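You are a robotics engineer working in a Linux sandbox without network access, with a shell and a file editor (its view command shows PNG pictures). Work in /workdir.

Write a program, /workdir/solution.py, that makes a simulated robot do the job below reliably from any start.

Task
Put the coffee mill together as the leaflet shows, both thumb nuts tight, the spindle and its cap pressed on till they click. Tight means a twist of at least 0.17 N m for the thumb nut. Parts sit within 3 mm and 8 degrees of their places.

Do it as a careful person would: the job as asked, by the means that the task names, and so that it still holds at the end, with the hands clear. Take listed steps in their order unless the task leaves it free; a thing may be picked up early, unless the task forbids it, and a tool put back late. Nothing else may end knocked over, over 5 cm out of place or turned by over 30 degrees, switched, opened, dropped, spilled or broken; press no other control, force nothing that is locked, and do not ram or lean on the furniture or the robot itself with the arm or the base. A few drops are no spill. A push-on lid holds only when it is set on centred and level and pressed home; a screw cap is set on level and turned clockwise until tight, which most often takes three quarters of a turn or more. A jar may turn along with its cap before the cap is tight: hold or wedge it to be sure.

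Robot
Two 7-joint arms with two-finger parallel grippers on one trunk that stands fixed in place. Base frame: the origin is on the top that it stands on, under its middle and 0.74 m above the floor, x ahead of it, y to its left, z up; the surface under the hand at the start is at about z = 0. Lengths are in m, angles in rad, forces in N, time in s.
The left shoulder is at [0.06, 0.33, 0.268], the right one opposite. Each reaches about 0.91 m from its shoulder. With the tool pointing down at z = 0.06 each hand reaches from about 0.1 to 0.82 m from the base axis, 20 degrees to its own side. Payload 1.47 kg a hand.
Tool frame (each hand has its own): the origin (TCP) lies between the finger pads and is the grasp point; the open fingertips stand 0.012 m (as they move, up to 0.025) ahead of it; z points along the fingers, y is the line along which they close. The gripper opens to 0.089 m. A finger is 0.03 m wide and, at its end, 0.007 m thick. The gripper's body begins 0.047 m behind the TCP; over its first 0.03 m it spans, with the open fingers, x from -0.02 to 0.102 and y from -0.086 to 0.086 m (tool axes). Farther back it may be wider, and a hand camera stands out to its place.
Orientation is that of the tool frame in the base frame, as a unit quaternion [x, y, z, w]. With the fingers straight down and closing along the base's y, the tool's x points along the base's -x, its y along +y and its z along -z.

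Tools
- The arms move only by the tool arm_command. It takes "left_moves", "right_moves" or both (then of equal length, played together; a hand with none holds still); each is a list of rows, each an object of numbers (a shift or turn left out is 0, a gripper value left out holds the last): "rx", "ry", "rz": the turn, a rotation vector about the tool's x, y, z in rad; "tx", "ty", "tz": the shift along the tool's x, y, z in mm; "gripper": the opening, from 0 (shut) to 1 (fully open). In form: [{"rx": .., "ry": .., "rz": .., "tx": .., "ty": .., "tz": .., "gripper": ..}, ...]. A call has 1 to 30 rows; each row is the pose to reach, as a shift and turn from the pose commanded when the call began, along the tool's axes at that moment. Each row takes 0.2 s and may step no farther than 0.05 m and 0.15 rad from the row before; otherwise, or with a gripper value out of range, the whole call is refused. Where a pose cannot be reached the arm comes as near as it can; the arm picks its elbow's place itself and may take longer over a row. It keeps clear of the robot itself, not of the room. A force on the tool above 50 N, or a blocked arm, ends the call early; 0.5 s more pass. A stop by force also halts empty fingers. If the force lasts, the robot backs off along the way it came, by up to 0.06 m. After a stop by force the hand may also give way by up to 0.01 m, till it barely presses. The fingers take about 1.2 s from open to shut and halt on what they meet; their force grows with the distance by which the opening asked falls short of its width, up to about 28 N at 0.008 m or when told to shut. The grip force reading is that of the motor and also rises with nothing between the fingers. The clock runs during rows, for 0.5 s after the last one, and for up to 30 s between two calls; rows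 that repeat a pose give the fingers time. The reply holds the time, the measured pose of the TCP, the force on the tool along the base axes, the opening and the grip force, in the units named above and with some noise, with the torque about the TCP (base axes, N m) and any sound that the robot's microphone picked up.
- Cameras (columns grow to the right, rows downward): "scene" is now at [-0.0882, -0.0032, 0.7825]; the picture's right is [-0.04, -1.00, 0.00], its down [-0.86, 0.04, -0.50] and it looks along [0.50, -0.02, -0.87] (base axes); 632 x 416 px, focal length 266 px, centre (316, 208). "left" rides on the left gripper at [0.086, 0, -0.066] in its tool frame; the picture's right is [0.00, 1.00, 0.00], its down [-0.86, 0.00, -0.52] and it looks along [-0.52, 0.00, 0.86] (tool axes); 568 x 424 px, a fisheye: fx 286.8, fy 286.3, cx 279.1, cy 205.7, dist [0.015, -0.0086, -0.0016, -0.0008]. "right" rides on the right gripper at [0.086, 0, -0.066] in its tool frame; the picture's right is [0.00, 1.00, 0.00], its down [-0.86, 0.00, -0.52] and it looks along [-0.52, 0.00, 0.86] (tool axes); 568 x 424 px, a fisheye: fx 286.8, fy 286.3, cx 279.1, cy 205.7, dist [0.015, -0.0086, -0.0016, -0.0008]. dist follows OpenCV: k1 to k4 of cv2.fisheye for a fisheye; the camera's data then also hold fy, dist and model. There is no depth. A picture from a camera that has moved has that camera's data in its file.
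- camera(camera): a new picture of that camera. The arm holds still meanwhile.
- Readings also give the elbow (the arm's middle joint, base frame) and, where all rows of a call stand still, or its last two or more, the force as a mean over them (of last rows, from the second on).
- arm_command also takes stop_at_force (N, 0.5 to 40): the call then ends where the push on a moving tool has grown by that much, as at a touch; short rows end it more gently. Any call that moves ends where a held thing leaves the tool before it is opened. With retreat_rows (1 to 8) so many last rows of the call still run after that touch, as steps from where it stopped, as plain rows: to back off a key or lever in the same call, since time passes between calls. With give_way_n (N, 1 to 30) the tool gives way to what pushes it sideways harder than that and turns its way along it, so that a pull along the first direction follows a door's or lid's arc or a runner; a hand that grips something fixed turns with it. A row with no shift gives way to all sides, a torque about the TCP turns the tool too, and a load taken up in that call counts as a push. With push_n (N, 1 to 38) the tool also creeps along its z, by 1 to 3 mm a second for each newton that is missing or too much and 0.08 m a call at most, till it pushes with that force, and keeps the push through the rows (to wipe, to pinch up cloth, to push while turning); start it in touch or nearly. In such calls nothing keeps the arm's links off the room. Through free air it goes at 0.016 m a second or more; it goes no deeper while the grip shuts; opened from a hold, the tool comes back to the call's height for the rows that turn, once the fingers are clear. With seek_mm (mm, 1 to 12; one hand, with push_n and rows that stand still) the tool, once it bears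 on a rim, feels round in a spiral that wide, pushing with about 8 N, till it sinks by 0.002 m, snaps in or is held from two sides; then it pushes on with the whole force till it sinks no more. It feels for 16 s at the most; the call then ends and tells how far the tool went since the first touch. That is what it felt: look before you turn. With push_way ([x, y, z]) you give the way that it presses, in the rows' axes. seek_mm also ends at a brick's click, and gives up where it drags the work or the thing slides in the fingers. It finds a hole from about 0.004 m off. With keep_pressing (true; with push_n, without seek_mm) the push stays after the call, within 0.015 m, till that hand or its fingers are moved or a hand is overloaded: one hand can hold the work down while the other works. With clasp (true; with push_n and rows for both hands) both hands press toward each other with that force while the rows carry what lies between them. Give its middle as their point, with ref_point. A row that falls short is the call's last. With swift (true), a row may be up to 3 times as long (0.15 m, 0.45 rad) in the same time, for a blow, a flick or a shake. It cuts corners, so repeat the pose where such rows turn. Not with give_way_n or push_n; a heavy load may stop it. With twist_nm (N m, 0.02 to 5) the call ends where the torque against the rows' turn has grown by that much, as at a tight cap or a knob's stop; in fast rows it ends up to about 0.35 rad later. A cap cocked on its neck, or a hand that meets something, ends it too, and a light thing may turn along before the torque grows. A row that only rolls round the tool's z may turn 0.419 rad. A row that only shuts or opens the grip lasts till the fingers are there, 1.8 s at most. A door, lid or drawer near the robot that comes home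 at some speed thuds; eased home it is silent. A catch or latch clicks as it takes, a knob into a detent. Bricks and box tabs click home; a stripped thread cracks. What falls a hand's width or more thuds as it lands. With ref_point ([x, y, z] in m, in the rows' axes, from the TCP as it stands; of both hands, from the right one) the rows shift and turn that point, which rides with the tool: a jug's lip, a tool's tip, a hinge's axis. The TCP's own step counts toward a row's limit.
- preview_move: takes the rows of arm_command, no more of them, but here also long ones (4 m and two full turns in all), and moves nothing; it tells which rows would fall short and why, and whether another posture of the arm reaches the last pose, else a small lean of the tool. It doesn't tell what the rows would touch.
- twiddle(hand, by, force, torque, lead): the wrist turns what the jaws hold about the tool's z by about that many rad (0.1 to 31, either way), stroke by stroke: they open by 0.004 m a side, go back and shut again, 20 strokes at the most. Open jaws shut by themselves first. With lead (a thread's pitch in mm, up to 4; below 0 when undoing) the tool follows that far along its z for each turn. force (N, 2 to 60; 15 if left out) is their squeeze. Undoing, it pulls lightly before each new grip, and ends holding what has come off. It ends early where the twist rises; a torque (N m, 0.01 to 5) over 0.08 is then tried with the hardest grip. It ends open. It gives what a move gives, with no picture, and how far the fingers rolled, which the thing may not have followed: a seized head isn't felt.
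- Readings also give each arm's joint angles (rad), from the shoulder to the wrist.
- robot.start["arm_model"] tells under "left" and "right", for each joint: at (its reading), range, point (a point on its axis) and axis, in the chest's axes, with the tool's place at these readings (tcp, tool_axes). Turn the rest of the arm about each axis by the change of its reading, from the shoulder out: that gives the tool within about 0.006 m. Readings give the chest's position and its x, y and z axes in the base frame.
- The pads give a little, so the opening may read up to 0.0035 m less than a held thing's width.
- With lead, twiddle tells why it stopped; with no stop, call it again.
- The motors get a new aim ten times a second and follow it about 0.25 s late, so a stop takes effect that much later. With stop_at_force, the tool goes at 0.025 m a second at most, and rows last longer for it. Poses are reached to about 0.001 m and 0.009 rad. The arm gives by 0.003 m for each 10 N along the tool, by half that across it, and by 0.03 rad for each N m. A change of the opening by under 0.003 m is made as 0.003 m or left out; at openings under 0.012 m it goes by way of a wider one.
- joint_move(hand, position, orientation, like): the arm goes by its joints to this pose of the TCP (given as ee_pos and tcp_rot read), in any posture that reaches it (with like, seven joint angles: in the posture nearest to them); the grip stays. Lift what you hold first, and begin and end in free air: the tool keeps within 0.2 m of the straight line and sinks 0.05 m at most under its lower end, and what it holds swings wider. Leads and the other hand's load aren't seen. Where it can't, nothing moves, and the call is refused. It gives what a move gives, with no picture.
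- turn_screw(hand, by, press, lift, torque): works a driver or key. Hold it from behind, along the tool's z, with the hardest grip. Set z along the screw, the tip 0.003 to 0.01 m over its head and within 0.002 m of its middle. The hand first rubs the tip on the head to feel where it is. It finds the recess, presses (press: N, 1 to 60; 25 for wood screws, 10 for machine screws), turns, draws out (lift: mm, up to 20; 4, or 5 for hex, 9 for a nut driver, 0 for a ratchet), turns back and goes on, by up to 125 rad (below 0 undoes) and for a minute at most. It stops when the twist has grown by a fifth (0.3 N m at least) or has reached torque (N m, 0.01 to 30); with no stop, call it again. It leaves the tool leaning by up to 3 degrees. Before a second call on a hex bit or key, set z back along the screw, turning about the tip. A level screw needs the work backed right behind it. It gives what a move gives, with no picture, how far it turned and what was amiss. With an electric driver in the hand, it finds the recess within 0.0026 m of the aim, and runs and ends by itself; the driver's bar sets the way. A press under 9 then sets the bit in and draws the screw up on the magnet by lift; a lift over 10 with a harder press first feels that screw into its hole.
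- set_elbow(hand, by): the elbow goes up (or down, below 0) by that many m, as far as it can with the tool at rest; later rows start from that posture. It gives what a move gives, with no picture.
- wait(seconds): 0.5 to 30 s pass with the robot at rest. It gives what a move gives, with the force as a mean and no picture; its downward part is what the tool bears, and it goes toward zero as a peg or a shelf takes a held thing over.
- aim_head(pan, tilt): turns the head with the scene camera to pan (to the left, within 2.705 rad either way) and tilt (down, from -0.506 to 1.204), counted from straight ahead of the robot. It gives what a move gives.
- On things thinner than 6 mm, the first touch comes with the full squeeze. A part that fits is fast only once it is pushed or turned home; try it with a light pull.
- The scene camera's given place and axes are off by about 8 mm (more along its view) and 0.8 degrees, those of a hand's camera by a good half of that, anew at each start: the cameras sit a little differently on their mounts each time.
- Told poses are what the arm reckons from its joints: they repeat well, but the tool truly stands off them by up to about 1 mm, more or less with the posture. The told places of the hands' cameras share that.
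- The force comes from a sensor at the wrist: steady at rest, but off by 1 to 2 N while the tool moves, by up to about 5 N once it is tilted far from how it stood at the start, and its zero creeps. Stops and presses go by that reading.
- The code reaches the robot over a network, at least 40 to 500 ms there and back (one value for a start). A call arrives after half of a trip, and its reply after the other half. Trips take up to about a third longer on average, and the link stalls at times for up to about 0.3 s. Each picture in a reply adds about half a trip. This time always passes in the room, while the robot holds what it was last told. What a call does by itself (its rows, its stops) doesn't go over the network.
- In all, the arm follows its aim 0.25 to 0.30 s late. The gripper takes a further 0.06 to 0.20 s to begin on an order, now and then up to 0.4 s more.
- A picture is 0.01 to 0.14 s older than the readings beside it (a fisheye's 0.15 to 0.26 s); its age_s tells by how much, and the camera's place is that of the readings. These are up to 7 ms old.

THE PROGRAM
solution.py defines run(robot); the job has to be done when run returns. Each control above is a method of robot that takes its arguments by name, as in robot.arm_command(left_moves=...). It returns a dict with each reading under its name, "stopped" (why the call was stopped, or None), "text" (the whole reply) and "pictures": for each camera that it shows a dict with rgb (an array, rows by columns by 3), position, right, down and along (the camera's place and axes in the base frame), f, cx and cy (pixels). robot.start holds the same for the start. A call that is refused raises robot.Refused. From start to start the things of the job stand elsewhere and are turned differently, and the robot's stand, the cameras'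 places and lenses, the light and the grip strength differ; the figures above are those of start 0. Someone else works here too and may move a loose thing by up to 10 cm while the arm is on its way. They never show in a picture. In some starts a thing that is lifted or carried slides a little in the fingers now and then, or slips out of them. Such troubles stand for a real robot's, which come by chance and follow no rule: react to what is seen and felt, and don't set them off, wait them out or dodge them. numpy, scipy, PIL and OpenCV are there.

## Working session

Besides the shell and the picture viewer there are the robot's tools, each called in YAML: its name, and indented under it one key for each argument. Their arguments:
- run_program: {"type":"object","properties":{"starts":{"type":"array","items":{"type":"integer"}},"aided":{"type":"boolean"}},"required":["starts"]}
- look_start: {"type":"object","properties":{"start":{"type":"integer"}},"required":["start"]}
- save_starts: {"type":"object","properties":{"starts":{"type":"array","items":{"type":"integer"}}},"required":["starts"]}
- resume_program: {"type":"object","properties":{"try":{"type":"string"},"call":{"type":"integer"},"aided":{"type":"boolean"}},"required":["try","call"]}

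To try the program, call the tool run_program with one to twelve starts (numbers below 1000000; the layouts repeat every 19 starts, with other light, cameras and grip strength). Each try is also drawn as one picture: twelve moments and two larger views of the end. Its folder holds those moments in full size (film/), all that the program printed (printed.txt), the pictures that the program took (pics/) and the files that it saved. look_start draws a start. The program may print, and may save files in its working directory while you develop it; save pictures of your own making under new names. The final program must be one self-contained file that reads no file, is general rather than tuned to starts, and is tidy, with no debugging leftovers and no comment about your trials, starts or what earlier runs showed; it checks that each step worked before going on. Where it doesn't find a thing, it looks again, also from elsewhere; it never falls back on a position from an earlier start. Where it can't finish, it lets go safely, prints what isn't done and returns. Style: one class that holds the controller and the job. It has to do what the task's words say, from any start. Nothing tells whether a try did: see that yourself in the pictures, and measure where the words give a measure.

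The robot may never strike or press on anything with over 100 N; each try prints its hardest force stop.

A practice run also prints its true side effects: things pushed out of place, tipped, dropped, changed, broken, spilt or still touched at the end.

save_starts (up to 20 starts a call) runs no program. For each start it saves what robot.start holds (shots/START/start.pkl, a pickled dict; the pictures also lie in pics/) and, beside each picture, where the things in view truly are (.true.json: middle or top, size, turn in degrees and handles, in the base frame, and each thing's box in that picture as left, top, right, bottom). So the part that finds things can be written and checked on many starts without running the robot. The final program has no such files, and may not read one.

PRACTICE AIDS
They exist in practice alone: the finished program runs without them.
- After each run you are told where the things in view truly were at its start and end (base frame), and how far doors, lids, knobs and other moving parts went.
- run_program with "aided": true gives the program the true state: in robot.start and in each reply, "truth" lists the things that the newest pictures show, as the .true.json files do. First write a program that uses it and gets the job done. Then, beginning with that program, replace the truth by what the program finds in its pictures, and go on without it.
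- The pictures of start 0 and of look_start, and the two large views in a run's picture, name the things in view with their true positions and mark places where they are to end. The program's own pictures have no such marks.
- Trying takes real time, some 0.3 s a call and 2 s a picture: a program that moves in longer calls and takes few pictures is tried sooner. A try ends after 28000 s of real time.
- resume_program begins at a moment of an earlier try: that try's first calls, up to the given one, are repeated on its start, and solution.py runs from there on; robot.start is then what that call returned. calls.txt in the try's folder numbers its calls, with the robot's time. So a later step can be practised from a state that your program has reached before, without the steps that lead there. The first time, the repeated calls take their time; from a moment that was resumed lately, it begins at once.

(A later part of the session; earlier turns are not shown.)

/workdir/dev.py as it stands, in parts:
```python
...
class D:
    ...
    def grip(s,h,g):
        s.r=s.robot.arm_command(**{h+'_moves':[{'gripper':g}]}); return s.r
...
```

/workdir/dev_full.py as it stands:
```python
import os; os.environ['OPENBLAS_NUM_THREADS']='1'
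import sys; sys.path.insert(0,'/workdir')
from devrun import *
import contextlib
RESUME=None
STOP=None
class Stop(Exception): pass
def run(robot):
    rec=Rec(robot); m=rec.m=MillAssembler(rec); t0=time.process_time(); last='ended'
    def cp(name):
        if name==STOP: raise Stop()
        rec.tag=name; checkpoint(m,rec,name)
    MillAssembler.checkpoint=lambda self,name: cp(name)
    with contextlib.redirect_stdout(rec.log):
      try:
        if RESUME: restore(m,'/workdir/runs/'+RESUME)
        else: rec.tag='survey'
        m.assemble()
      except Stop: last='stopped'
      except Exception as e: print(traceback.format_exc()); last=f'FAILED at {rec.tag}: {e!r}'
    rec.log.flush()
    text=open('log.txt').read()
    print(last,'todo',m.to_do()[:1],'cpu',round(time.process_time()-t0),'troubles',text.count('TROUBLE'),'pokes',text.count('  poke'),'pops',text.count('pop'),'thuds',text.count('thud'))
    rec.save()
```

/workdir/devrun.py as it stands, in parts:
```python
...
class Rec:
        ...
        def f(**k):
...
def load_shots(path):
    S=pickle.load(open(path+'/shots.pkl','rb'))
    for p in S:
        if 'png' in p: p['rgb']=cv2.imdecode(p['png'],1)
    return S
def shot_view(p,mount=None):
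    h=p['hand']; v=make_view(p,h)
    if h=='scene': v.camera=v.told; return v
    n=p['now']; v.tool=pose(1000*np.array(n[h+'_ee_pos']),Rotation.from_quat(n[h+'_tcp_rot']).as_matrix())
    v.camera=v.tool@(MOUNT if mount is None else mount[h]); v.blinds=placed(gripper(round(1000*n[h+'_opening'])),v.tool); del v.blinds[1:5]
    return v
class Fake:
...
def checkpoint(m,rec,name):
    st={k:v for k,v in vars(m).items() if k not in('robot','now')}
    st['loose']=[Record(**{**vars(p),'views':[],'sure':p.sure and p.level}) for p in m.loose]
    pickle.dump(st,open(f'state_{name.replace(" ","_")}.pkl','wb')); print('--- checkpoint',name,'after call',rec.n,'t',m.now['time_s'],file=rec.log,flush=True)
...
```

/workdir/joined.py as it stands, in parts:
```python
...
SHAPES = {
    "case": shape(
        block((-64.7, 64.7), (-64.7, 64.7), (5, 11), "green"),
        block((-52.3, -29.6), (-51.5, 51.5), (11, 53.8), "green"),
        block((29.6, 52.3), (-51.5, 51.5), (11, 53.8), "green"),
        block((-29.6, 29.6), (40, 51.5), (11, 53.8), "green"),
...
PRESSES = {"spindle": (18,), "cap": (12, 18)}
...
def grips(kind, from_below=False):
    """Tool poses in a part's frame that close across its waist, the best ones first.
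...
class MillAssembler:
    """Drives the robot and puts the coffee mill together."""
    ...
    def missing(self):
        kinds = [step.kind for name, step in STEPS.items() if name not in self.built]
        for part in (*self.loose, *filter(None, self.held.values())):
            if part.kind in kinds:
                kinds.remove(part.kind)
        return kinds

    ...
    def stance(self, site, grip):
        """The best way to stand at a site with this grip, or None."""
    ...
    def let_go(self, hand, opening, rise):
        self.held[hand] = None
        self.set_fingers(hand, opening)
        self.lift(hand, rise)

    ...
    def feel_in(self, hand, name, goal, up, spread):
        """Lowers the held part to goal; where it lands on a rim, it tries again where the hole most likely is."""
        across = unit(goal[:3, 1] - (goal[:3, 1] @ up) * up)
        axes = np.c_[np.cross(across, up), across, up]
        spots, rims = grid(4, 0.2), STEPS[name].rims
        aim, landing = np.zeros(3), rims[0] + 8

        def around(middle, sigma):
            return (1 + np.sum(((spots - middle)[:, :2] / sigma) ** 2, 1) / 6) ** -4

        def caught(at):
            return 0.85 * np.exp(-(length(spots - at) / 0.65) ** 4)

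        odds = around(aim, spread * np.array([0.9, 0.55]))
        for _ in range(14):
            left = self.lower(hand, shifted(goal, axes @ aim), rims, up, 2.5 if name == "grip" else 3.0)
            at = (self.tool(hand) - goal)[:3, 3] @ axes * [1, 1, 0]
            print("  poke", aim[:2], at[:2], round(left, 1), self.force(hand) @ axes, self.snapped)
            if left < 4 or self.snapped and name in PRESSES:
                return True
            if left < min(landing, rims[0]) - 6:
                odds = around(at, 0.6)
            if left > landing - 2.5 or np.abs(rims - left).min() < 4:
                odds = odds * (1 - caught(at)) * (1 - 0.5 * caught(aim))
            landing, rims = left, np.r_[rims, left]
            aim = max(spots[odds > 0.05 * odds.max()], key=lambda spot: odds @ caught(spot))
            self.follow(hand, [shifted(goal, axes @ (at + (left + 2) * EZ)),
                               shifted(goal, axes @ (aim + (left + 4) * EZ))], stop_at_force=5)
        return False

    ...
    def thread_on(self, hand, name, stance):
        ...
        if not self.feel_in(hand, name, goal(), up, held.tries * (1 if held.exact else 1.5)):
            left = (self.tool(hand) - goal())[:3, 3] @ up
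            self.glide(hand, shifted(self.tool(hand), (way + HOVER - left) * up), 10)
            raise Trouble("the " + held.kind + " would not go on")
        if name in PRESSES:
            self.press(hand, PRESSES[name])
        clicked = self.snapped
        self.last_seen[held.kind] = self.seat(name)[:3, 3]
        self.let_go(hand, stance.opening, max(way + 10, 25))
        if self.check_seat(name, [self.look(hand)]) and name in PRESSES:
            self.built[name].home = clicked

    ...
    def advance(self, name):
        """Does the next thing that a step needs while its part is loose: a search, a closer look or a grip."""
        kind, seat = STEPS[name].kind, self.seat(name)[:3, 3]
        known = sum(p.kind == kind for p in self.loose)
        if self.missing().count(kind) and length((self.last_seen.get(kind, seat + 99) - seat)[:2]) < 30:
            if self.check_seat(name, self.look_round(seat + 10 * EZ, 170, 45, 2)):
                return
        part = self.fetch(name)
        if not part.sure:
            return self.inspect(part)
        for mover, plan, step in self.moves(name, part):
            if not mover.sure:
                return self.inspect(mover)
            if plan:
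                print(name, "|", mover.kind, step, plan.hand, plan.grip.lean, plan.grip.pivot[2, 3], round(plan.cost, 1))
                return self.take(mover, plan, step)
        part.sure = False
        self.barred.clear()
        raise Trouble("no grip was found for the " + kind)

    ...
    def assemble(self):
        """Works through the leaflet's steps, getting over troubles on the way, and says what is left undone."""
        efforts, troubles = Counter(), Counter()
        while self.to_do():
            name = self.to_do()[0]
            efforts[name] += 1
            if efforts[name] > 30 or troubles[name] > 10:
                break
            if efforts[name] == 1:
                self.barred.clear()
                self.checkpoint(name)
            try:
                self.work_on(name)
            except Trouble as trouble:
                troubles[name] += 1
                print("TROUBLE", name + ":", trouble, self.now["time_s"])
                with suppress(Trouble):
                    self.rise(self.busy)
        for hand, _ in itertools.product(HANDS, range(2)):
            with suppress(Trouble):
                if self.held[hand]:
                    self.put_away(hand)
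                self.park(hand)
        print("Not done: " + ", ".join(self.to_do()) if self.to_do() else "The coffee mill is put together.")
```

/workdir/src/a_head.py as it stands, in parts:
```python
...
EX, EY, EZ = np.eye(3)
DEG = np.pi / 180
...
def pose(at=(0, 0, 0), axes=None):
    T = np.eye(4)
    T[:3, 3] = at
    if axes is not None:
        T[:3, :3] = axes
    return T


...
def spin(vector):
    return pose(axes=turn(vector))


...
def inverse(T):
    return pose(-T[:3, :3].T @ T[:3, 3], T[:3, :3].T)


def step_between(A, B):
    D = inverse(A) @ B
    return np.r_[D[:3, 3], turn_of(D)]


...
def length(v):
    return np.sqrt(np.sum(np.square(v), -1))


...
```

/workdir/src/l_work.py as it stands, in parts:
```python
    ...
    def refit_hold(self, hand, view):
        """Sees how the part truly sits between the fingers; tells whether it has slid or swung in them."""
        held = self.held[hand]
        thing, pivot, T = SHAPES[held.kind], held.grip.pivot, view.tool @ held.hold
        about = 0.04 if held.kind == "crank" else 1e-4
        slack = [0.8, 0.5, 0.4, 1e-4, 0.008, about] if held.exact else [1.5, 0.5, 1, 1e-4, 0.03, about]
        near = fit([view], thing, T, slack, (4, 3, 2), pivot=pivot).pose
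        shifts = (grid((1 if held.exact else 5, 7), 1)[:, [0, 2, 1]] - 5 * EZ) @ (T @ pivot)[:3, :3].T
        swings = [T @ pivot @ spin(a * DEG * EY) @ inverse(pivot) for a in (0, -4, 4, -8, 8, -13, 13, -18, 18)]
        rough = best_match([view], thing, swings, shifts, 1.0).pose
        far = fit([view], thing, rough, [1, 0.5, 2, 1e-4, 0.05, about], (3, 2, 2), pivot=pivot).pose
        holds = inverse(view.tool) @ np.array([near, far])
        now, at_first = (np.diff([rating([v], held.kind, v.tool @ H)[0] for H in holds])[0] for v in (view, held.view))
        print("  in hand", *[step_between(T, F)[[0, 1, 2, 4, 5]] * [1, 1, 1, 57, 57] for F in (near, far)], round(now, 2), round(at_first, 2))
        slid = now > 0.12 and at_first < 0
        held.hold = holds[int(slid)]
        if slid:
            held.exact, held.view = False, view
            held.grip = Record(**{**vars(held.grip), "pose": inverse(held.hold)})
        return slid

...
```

```bash
cd /workdir; cat > t_sl.py <<'E'
from devrun import *
import sys,io,contextlib,copy
rng=np.random.default_rng(1)
res=[]
for run in sys.argv[1:]:
    S=load_shots('runs/'+run); m=MillAssembler(Fake(S[0]['now']))
    prev=None
    for i,p in enumerate(S):
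        h=p['hand']; c=p.get('ctx'); H=c and c['held'][h]
        if not H: prev=None; continue
        v=shot_view(p,{k:M@(ROUNDING if int(run[:3])<19 else np.eye(4)) for k,M in c['mount'].items()}); v.wood=c['wood'][h]
        if prev is None: prev=(v,H); continue
        if prev==0: continue
        ref,H0=prev; prev=0
        g=min(grips(H0.kind),key=lambda g:length(step_between(g.pose,H0.grip.pose)*[1,1,1,50,50,50]))
        def go(hold):
            m.held[h]=Record(kind=H0.kind,hold=hold,grip=g,exact=H0.exact,view=ref); f=io.StringIO()
            with contextlib.redirect_stdout(f): s=m.refit_hold(h,v)
            return s,m.held[h].hold,f.getvalue().split()[-2:]
        s,h0,t=go(H0.hold); line=f"{run[3:]} {i} {H0.kind:8s}{g.lean:4d} {'SLID' if s else '    '} {t[0]:>6}{t[1]:>6} {step_between(H0.hold@g.pivot,h0@g.pivot)[[0,1,2,4]]*[1,1,1,57]}"
        for dz,a in ((4,0),(4,5),(2,-10)):
            wrong=H0.hold@g.pivot@pose(dz*EZ)@spin(a*DEG*EY)@inverse(g.pivot)
            s,h1,t=go(wrong); e=step_between(h0,h1)
            line+=f" | {t[0]:>5} x{e[0]:5.1f} z{e[2]:5.1f} a{e[4]*57:5.1f}"
        print(line,flush=True)
E
sed -i 's/slid = now > 0.12 and at_first < 0$/slid = now > 0.12 and at_first < AT_FIRST/' src/l_work.py; echo 'AT_FIRST = 9' >> src/a_head.py; OPENBLAS_NUM_THREADS=1 python3 t_sl.py 018_start5 018_start6 018_start7 018_start8 018_start13 018_start14 | sort -k3,3
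```

```text
_start5 77 bridge     0        0.06 -0.05 [ 0.46  0.3  -1.22 -0.78] |  0.37 x -1.3 z -1.8 a  0.9 |  0.39 x -1.4 z -2.0 a  1.0 |  0.42 x -1.1 z -1.6 a  0.7
_start7 52 bridge     0        0.02   0.0 [-0.67 -0.31 -0.42 -0.35] |  0.39 x -0.5 z -0.7 a  0.3 |  0.43 x -0.7 z -0.9 a  0.4 |  0.41 x -0.4 z -0.6 a  0.2
_start8 58 bridge     0        0.01   0.0 [-0.1  -0.33 -0.48 -0.06] |  0.43 x -0.5 z -0.7 a  0.4 |  0.39 x -0.6 z -0.8 a  0.5 |   0.5 x -0.2 z -0.3 a  0.2
_start7 82 cap        0        0.01 -0.01 [-0.39 -0.26 -0.16  0.05] |  0.66 x -1.1 z -1.1 a  0.2 |  0.58 x -1.4 z -1.2 a  1.2 |  0.62 x -1.0 z -0.8 a  0.9
_start8 85 cap        0        0.06  0.04 [ 0.24  0.04 -0.27  0.16] |  0.61 x -1.8 z -1.5 a  2.1 |  0.65 x -2.2 z -1.9 a  2.3 |   0.6 x -1.1 z -0.7 a  2.0
_start7 71 collar     0        0.08  0.08 [-0.55 -0.08 -0.02 -0.17] |  0.26 x -0.9 z -1.6 a -1.5 |  0.46 x -1.1 z -1.9 a -1.7 |  0.31 x -0.6 z -1.3 a -1.7
_start8 77 collar     9        0.07   0.1 [-1.35 -0.3  -1.52 -0.11] |  0.64 x -1.1 z -0.8 a  0.2 |  0.64 x -2.4 z -1.7 a  0.6 |  0.37 x -1.8 z -1.2 a  0.5
_start13 50 cone      14         0.0   0.0 [-0.16 -0.39 -0.09 -0.01] |  0.47 x -0.2 z -0.2 a -0.0 |  0.52 x -1.4 z -0.7 a  0.4 |  0.35 x -0.9 z -0.4 a  0.5
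_start5 54 cone      45 SLID   0.15 -0.03 [-4.32  0.34 -0.18  3.59] |  0.78 x 10.0 z -0.9 a-11.6 |  0.71 x  9.5 z -1.0 a-11.6 |  0.63 x  9.0 z -0.6 a -9.0
_start7 31 cone      14         0.0 -0.01 [ 0.14 -0.15 -0.2   0.01] |  0.73 x -1.1 z -0.6 a  0.1 |   0.7 x -1.5 z -0.8 a  0.3 |  0.41 x -0.4 z -0.1 a  0.6
_start8 34 cone     -35 SLID   0.14  0.02 [ 0.99 -0.28 -4.16 -4.64] |  0.24 x  0.0 z  0.0 a  0.0 |  0.19 x -0.1 z -1.4 a -0.9 |  0.16 x  0.3 z  0.5 a -0.4
_start7 78 crank      0         0.0   0.0 [-0.83 -0.71 -0.32  0.22] |  0.09 x -2.5 z  3.7 a  0.0 |  0.08 x -1.8 z  3.4 a -4.8 |  0.11 x -2.7 z  2.4 a  8.3
_start8 81 crank     25       -0.01 -0.01 [-0.1  -0.31 -0.34  0.47] |  0.14 x -0.9 z -0.5 a -0.7 |  0.17 x -1.8 z -0.7 a  0.3 |  0.44 x  0.9 z  0.3 a -1.4
_start13 24 drawer     0        0.01  -0.0 [ 0.36 -0.28 -0.15  0.61] |  0.29 x  0.3 z  0.7 a  0.9 |  0.21 x  0.3 z -0.3 a -0.2 |  0.33 x -0.0 z  0.9 a  1.0
_start13 32 drawer     0        -0.0   0.0 [ 0.13 -0.42  0.15  0.03] |  0.29 x -0.1 z  0.1 a  0.1 |  0.22 x -0.1 z -0.8 a -0.9 |  0.24 x  1.7 z -1.0 a -2.6
_start13 40 drawer     0       -0.01  -0.0 [-0.14 -0.3   0.41 -0.01] |  0.26 x -0.4 z  0.3 a  0.1 |  0.19 x  0.0 z -0.8 a -1.0 |  0.21 x -0.1 z  1.1 a  1.2
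_start5 24 drawer     0         0.0  -0.0 [-1.29 -0.1  -0.12  0.45] |  0.16 x -0.2 z -0.1 a  0.1 |  0.17 x -0.2 z -0.1 a  0.1 |  0.19 x -1.1 z  1.3 a  1.6
_start5 32 drawer     0         0.0   0.0 [-0.43  0.37 -0.04 -0.66] |   0.2 x  0.1 z -0.0 a -0.2 |  0.22 x  0.1 z -0.0 a -0.1 |  0.21 x  0.1 z -0.0 a -0.2
_start6 24 drawer     0         0.0   0.0 [ 0.28 -0.21 -0.14 -0.48] |  0.18 x -0.7 z -0.4 a -0.7 |   0.2 x -1.3 z -0.7 a  1.1 |  0.13 x -1.7 z -0.9 a  3.1
_start6 32 drawer     0       -0.01  -0.0 [ 0.49 -0.21  0.06 -0.24] |  0.21 x  0.1 z  0.1 a -0.1 |  0.27 x -1.3 z -0.7 a  1.2 |  0.16 x -0.3 z -0.1 a  2.3
_start6 40 drawer     0 SLID   0.35 -0.13 [-0.21 -0.23 -4.17  2.1 ] |  0.39 x  0.2 z  0.1 a -0.1 |  0.28 x  0.0 z  0.2 a  1.8 |  0.41 x  0.1 z  0.1 a -0.1
_start7 24 drawer     9         0.0  -0.0 [-0.49 -0.21 -0.19  0.48] |  0.23 x  0.4 z -0.2 a -0.1 |  0.18 x  0.2 z -0.1 a -0.1 |  0.25 x  2.8 z  0.5 a -2.8
_start8 21 drawer   -35         0.0  0.01 [-0.18  0.11 -0.1  -0.16] | -0.01 x  0.1 z  4.0 a  0.1 |  0.16 x -0.1 z -0.5 a -1.5 |  0.31 x -0.7 z  0.1 a  1.1
_start8 27 drawer     0         0.0   0.0 [-0.38 -0.23 -0.04  0.04] |  0.34 x  0.3 z -0.2 a -0.1 |  0.25 x  0.4 z -0.2 a -0.2 |  0.37 x  0.2 z -0.1 a -0.1
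_start13 21 grip       0        0.04  0.03 [-0.21 -0.27 -0.94  0.05] |   0.7 x -1.2 z -1.6 a -0.4 |  0.71 x -1.3 z -1.7 a -0.3 |  0.58 x -1.1 z -1.5 a -0.2
_start7 86 grip       0         0.0  0.01 [ 0.09 -0.21 -0.54 -0.1 ] |   0.6 x -0.6 z -0.7 a -0.2 |  0.56 x -0.8 z -0.8 a -0.1 |  0.44 x -0.6 z -0.8 a -0.3
_start8 89 grip      19        0.03  0.02 [-0.81 -0.21 -0.75  0.07] |  0.49 x -1.0 z -0.6 a -0.4 |  0.54 x -1.2 z -0.7 a -0.4 |  0.24 x 11.9 z  3.3 a-29.0
_start14 24 hopper     9        0.01   0.0 [-0.46 -0.52 -0.75  0.29] |  0.65 x -0.3 z -0.2 a -0.0 |  0.38 x -0.3 z -0.2 a -0.0 |  0.52 x -0.2 z -0.2 a -0.0
_start14 33 hopper     9        0.01  0.01 [-0.57 -0.47 -0.99  0.17] |  0.65 x -0.3 z -0.3 a -0.1 |  0.49 x -0.3 z -0.4 a -0.1 |  0.51 x -0.3 z -0.3 a -0.1
_start14 39 hopper     9        0.01  0.01 [-0.36 -0.52 -0.77  0.43] |  0.65 x -0.3 z -0.3 a -0.0 |  0.38 x -0.4 z -0.3 a -0.0 |   0.5 x -0.3 z -0.2 a -0.0
_start14 45 hopper     9         0.0   0.0 [-0.55 -0.38 -0.71  0.29] |  0.68 x -0.3 z -0.2 a -0.0 |  0.37 x -0.3 z -0.2 a -0.0 |  0.49 x -0.2 z -0.2 a -0.0
_start14 51 hopper     9        0.01  -0.0 [-0.24 -0.28 -0.74  0.17] |  0.66 x -0.3 z -0.3 a -0.1 |  0.38 x -0.3 z -0.3 a -0.1 |  0.49 x -0.2 z -0.2 a -0.1
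_start14 57 hopper     9        0.01   0.0 [-0.56 -0.41 -0.7   0.16] |  0.65 x -0.2 z -0.2 a -0.1 |  0.39 x -0.3 z -0.3 a -0.1 |   0.5 x -0.2 z -0.2 a -0.1
_start14 63 hopper     9        0.01   0.0 [-0.31 -0.33 -0.8   0.3 ] |  0.68 x -0.3 z -0.2 a -0.0 |   0.5 x -0.3 z -0.2 a -0.0 |  0.49 x -0.2 z -0.2 a -0.0
_start14 69 hopper     9         0.0   0.0 [-0.5  -0.52 -0.73  0.38] |  0.67 x -0.3 z -0.2 a -0.0 |  0.37 x -0.3 z -0.2 a -0.0 |  0.44 x  0.2 z  0.0 a -1.2
_start14 75 hopper     9        0.01  -0.0 [-0.64 -0.53 -0.82  0.44] |  0.64 x -0.3 z -0.3 a -0.0 |  0.37 x -0.4 z -0.3 a -0.0 |   0.5 x -0.3 z -0.3 a -0.0
_start5 73 hopper    14         0.0   0.0 [-1.82 -0.07 -2.11  0.04] |  0.64 x -0.1 z -0.1 a -0.0 |  0.56 x -0.1 z -0.1 a -0.0 |  0.45 x  0.3 z  0.2 a -1.2
_start7 48 hopper     0        0.01  0.01 [-0.03 -0.18 -0.78  0.46] |  0.31 x -0.3 z -0.3 a  0.1 |  0.45 x -0.3 z -0.3 a  0.1 |  0.43 x -0.3 z -0.3 a  0.1
_start8 54 hopper    35        0.01  0.01 [-1.92  0.13 -0.84 -0.26] |  0.48 x -0.4 z -0.1 a -0.0 |  0.45 x -0.8 z -0.1 a -0.0 |  0.63 x -0.4 z -0.1 a -0.0
_start5 81 nut        0        0.04  0.07 [-0.34 -0.1  -0.18 -0.05] |  0.55 x -1.5 z -1.1 a  2.7 |  0.48 x -1.7 z -1.2 a  3.0 |  0.19 x -1.2 z -0.9 a  2.5
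_start5 86 nut        0        0.03  -0.0 [-0.46  0.28 -0.13 -0.2 ] |  0.63 x -0.5 z -0.8 a -1.2 |  0.26 x -0.8 z -1.0 a -0.9 |  0.24 x -0.2 z -0.5 a -1.7
_start7 56 nut        0        0.06  0.03 [-0.13 -0.18 -0.15 -0.06] |  0.62 x -1.4 z -1.2 a  1.9 |  0.41 x -1.6 z -1.5 a  1.5 |  0.24 x -0.6 z -0.5 a  1.4
_start7 64 nut        9        0.02  -0.0 [-1.03 -0.39 -0.47 -0.25] |  0.58 x -1.9 z -1.2 a  0.6 |  0.18 x -3.1 z -1.9 a  1.2 |  0.53 x -1.3 z -0.9 a  0.2
_start8 62 nut        0        0.06 -0.01 [-0.19  0.08 -0.22 -0.21] |  0.64 x  0.2 z -0.2 a -2.2 |  0.28 x -0.6 z -1.0 a -1.6 |  0.16 x  0.5 z -0.0 a -2.6
_start8 67 nut      -14        0.03  0.04 [ 0.17  0.16 -0.11  0.  ] |  0.15 x -0.6 z -0.4 a  2.9 |  0.08 x  0.8 z  3.7 a  5.0 |  0.13 x -0.9 z -0.8 a  2.8
_start13 54 ring      14        0.01  0.02 [-1.14 -0.43 -0.37 -0.19] |  0.54 x -0.5 z -0.3 a  0.1 |  0.35 x -0.7 z -0.4 a  0.1 |  0.53 x -0.4 z -0.3 a -0.0
_start5 58 ring      14        0.02  0.04 [-1.15 -0.18 -0.1  -0.2 ] |  0.49 x -0.9 z -0.6 a  0.1 |  0.33 x -1.3 z -0.8 a  0.2 |  0.55 x -0.8 z -0.5 a  0.0
_start7 35 ring      14        0.08  0.07 [ 0.39 -0.18 -0.43 -0.01] |  0.51 x -1.2 z -0.8 a -1.4 |   0.5 x -0.8 z -0.5 a  0.4 |  0.48 x -0.9 z -0.7 a -1.7
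_start8 38 ring      14        0.08  0.05 [-0.74  0.09  0.05 -0.23] |  0.53 x -0.8 z -0.8 a -0.4 |  0.55 x -1.0 z -1.0 a -0.4 |  0.51 x -0.6 z -0.8 a -0.5
_start13 43 spindle    0       -0.01  0.06 [ 0.1  -0.14 -0.04  0.17] |  0.01 x  0.2 z  4.1 a -0.3 |  0.12 x -6.9 z  4.2 a  4.9 |  0.06 x 15.0 z  3.3 a-10.3
_start5 36 spindle    0        0.03  0.04 [-0.41  0.15 -0.03  0.07] |  0.05 x  1.2 z  3.9 a -0.3 |  0.06 x -7.0 z  4.4 a  4.8 |  0.23 x -5.0 z -0.2 a  2.8
_start7 27 spindle    0        0.02  0.02 [ 0.1  -0.05  0.06  0.08] |  0.03 x  0.4 z  4.1 a -0.3 |  0.03 x -6.4 z  4.1 a  4.9 |  0.15 x  7.6 z -0.9 a -6.0
_start8 30 spindle    0        0.01  0.01 [-0.09 -0.09 -0.1   0.26] | -0.01 x  1.3 z  4.2 a -0.7 |  0.05 x -6.5 z  4.4 a  4.7 |   0.1 x 14.9 z  3.1 a-10.1
_start13 58 spring     0 SLID   0.26  0.26 [ -0.89  -0.42  -3.07 -13.02] |  0.33 x -0.0 z -0.0 a -0.0 |  0.19 x -0.8 z -0.5 a  0.1 |  0.33 x  1.0 z  0.5 a -0.7
_start5 62 spring     0 SLID   0.19 -0.03 [-1.58  0.08 -2.65 13.35] |  0.48 x  0.0 z  0.0 a -0.0 |  0.36 x -3.1 z  0.8 a 10.9 |  0.21 x  0.8 z  2.3 a -3.9
_start7 39 spring     0 SLID   0.16  0.17 [-1.38 -0.22 -0.58  7.51] |  0.39 x  0.0 z  0.0 a -0.0 |  0.38 x -0.7 z -0.2 a  1.5 |  0.34 x  0.3 z  0.3 a -0.2
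_start8 42 spring     0 SLID   0.33  0.26 [-1.96 -0.01  0.03 17.53] |  0.48 x  0.0 z  0.0 a -0.0 |  0.29 x  1.4 z -0.6 a -4.9 |   0.3 x  2.2 z -0.2 a -7.4
_start13 62 washer     0        0.05  0.01 [-0.01 -0.46 -0.25 -0.21] |  0.52 x -1.1 z -1.5 a -1.6 |  0.48 x -1.5 z -1.9 a -1.2 |   0.2 x -0.8 z -1.2 a -1.6
_start14 27 washer     9        0.02  0.03 [-0.56 -0.26 -0.27 -0.38] |  0.51 x -0.9 z -0.9 a -0.8 |  0.45 x -1.2 z -1.1 a -0.4 |  0.32 x -0.5 z -0.5 a -1.2
_start5 66 washer     0        0.02  0.02 [-0.18 -0.05 -0.26 -0.32] |  0.54 x -0.9 z -1.0 a -0.9 |  0.52 x -1.4 z -1.5 a -0.4 |  0.24 x  0.1 z -0.0 a -1.9
_start7 44 washer     9         0.0  0.01 [-0.17 -0.18 -0.21 -0.16] |  0.56 x -0.5 z -0.4 a -0.3 |  0.58 x -1.7 z -1.3 a  0.4 |  0.39 x -0.1 z -0.1 a -0.8
_start8 46 washer    25        0.01  0.03 [-0.77  0.08 -0.07 -0.37] |  0.63 x -0.9 z -0.5 a -0.7 |  0.72 x -0.2 z -0.2 a -1.2 |  0.62 x -0.5 z -0.3 a -1.0
```

```bash
cd /workdir; sed -i '/^AT_FIRST/d' src/a_head.py; python3 - <<'E'
s=open('/workdir/src/l_work.py').read()
s=s.replace("        slid = now > 0.12 and at_first < AT_FIRST\n","        slid = at_first < 0.05 and now > (0.1 if held.tries > 1 else 0.15 + 0.5 * abs(step_between(T, far)[4]))\n")
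s=s.replace('''        aim, landing = np.zeros(3), rims[0] + 8

        def around(middle, sigma):
            return (1 + np.sum(((spots - middle)[:, :2] / sigma) ** 2, 1) / 6) ** -4
''','''        aim, landing, home = np.zeros(3), np.inf, min(rims[-2] - 3.5, 9)

        def around(middle):
            return (1 + length((spots - middle) / [0.9, 0.55, 1] / spread) ** 2 / 6) ** -4
''')
s=s.replace('''        odds = around(aim, spread * np.array([0.9, 0.55]))
''','')
s=s.replace("if left < 4 or self.snapped and name in PRESSES:","if left < home or self.snapped and name in PRESSES:")
s=s.replace('''            if left < min(landing, rims[0]) - 6:
                odds = around(at, 0.6)
''','''            if left < landing - 6:
                odds = around(at)
''')
s=s.replace("self.let_go(hand, stance.opening, max(way + 10, 25))","self.let_go(hand, stance.opening, max(way + 10, SHAPES[held.kind].hull[:, 2].max() - held.grip.pivot[2, 3] + 25))")
s=s.replace('''        known = sum(p.kind == kind for p in self.loose)
''','')
s=s.replace("if self.missing().count(kind) and length(","if kind in self.missing() and length(")
s=s.replace("                self.checkpoint(name)\n","")
open('/workdir/src/l_work.py','w').write(s)
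s=open('/workdir/dev_full.py').read()
s=s.replace('''    def cp(name):
        if name==STOP: raise Stop()
        rec.tag=name; checkpoint(m,rec,name)
    MillAssembler.checkpoint=lambda self,name: cp(name)
''','''    work=MillAssembler.work_on
    def hooked(self,name):
        if not self.unseen and name!=rec.tag and not any(self.held.values()):
            rec.tag=name; checkpoint(m,rec,name)
            if name==STOP: raise Stop()
        work(self,name)
    MillAssembler.work_on=hooked
''')
open('/workdir/dev_full.py','w').write(s)
E
cp dev_full.py solution.py; python3 -c "import solution"; python3 -m pyflakes joined.py 2>&1 | head
```

```text
python3.13: No module named pyflakes
```

run_program:
  starts: [4,9]
  aided: true

```text
start 4: the program ran to its end; ended at 1102 s after 506 calls; force stops 0; side effects: none; picture: runs/021_start4/film.png
truly, at the start (base frame, m): coffee mill case middle [0.257, -0.063, 0.072], turned 177.0 degrees; grounds box middle [0.259, 0.122, 0.027], turned 58.0 degrees; cone burr middle [0.377, 0.144, 0.02], turned 95.0 degrees; ring burr middle [0.495, 0.219, 0.012], turned -179.0 degrees; burr spring middle [0.294, 0.209, 0.019], turned -96.0 degrees; thrust washer middle [0.26, 0.2, 0.018], turned -90.0 degrees; copper hopper middle [0.278, 0.385, 0.025], turned 134.0 degrees; bridge bar middle [0.41, -0.25, 0.02], turned -90.0 degrees; grind collar middle [0.303, -0.404, 0.017], turned 6.0 degrees; crank arm middle [0.292, -0.172, 0.021], turned -164.0 degrees; crank grip middle [0.184, -0.199, 0.018], turned -170.0 degrees; mill spindle middle [0.41, 0.115, 0.063], turned -90.0 degrees; thumb nut middle [0.509, -0.358, 0.007], turned 149.0 degrees; thumb nut middle [0.26, -0.34, 0.015], turned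 22.0 degrees; spindle cap middle [0.323, -0.263, 0.016], turned 61.0 degrees; blue burr board middle [0.33, 0.195, 0.017], turned -90.0 degrees
truly, at the end (base frame, m): coffee mill case middle [0.257, -0.063, 0.072], turned 177.0 degrees; grounds box middle [0.257, -0.043, 0.031], turned 176.0 degrees; cone burr middle [0.257, -0.063, 0.084], turned -24.0 degrees; ring burr middle [0.257, -0.063, 0.072], turned 29.0 degrees; burr spring middle [0.256, -0.064, 0.107], turned -112.0 degrees; copper hopper middle [0.257, -0.063, 0.097], turned 90.0 degrees; bridge bar middle [0.257, -0.063, 0.126], turned 176.0 degrees; grind collar middle [0.257, -0.063, 0.139], turned -162.0 degrees; crank arm middle [0.22, -0.061, 0.159], turned 177.0 degrees; crank grip middle [0.18, -0.058, 0.167], turned 126.0 degrees; thumb nut middle [0.213, -0.061, 0.136], turned -115.0 degrees; thumb nut middle [0.301, -0.066, 0.136], turned 41.0 degrees; spindle cap middle [0.257, -0.063, 0.169], turned -122.0 degrees
ended todo [] cpu 73 troubles 1 pokes 28 pops 0 thuds 0

start 9: the program ran to its end; ended at 1349 s after 638 calls; force stops 0; side effects: none; picture: runs/021_start9/film.png
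truly, at the start (base frame, m): coffee mill case middle [0.254, 0.117, 0.072], turned -108.0 degrees; grounds box middle [0.436, 0.394, 0.023], turned 76.0 degrees; cone burr middle [0.177, 0.478, 0.017], turned 179.0 degrees; ring burr middle [0.349, 0.531, 0.012], turned 7.0 degrees; burr spring middle [0.262, 0.321, 0.019], turned -157.0 degrees; thrust washer middle [0.21, 0.35, 0.018], turned -90.0 degrees; copper hopper middle [0.065, 0.217, 0.025], turned 127.0 degrees; bridge bar middle [0.36, -0.1, 0.02], turned -90.0 degrees; grind collar middle [0.244, -0.068, 0.017], turned -15.0 degrees; crank arm middle [0.116, -0.031, 0.013], turned 58.0 degrees; crank grip middle [0.196, -0.002, 0.018], turned -137.0 degrees; mill spindle middle [0.36, 0.265, 0.063], turned -90.0 degrees; thumb nut middle [0.261, -0.267, 0.015], turned 174.0 degrees; thumb nut middle [0.502, -0.241, 0.007], turned 68.0 degrees; spindle cap middle [0.231, -0.175, 0.016], turned -70.0 degrees; coffee mill leaflet middle [0.511, 0.082, 0.133], turned -92.0 degrees
truly, at the end (base frame, m): coffee mill case middle [0.254, 0.116, 0.072], turned -108.0 degrees; grounds box middle [0.235, 0.122, 0.031], turned -108.0 degrees; cone burr middle [0.254, 0.116, 0.084], turned -162.0 degrees; ring burr middle [0.254, 0.116, 0.072], turned -29.0 degrees; copper hopper middle [0.254, 0.115, 0.097], turned 122.0 degrees; bridge bar middle [0.254, 0.117, 0.126], turned -109.0 degrees; grind collar middle [0.254, 0.116, 0.139], turned 37.0 degrees; crank arm middle [0.241, 0.082, 0.159], turned -111.0 degrees; crank grip middle [0.227, 0.046, 0.167], turned -175.0 degrees; thumb nut middle [0.268, 0.158, 0.136], turned 100.0 degrees; thumb nut middle [0.241, 0.074, 0.136], turned -42.0 degrees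; spindle cap middle [0.254, 0.116, 0.169], turned -73.0 degrees
ended todo [] cpu 121 troubles 5 pokes 52 pops 0 thuds 0
```

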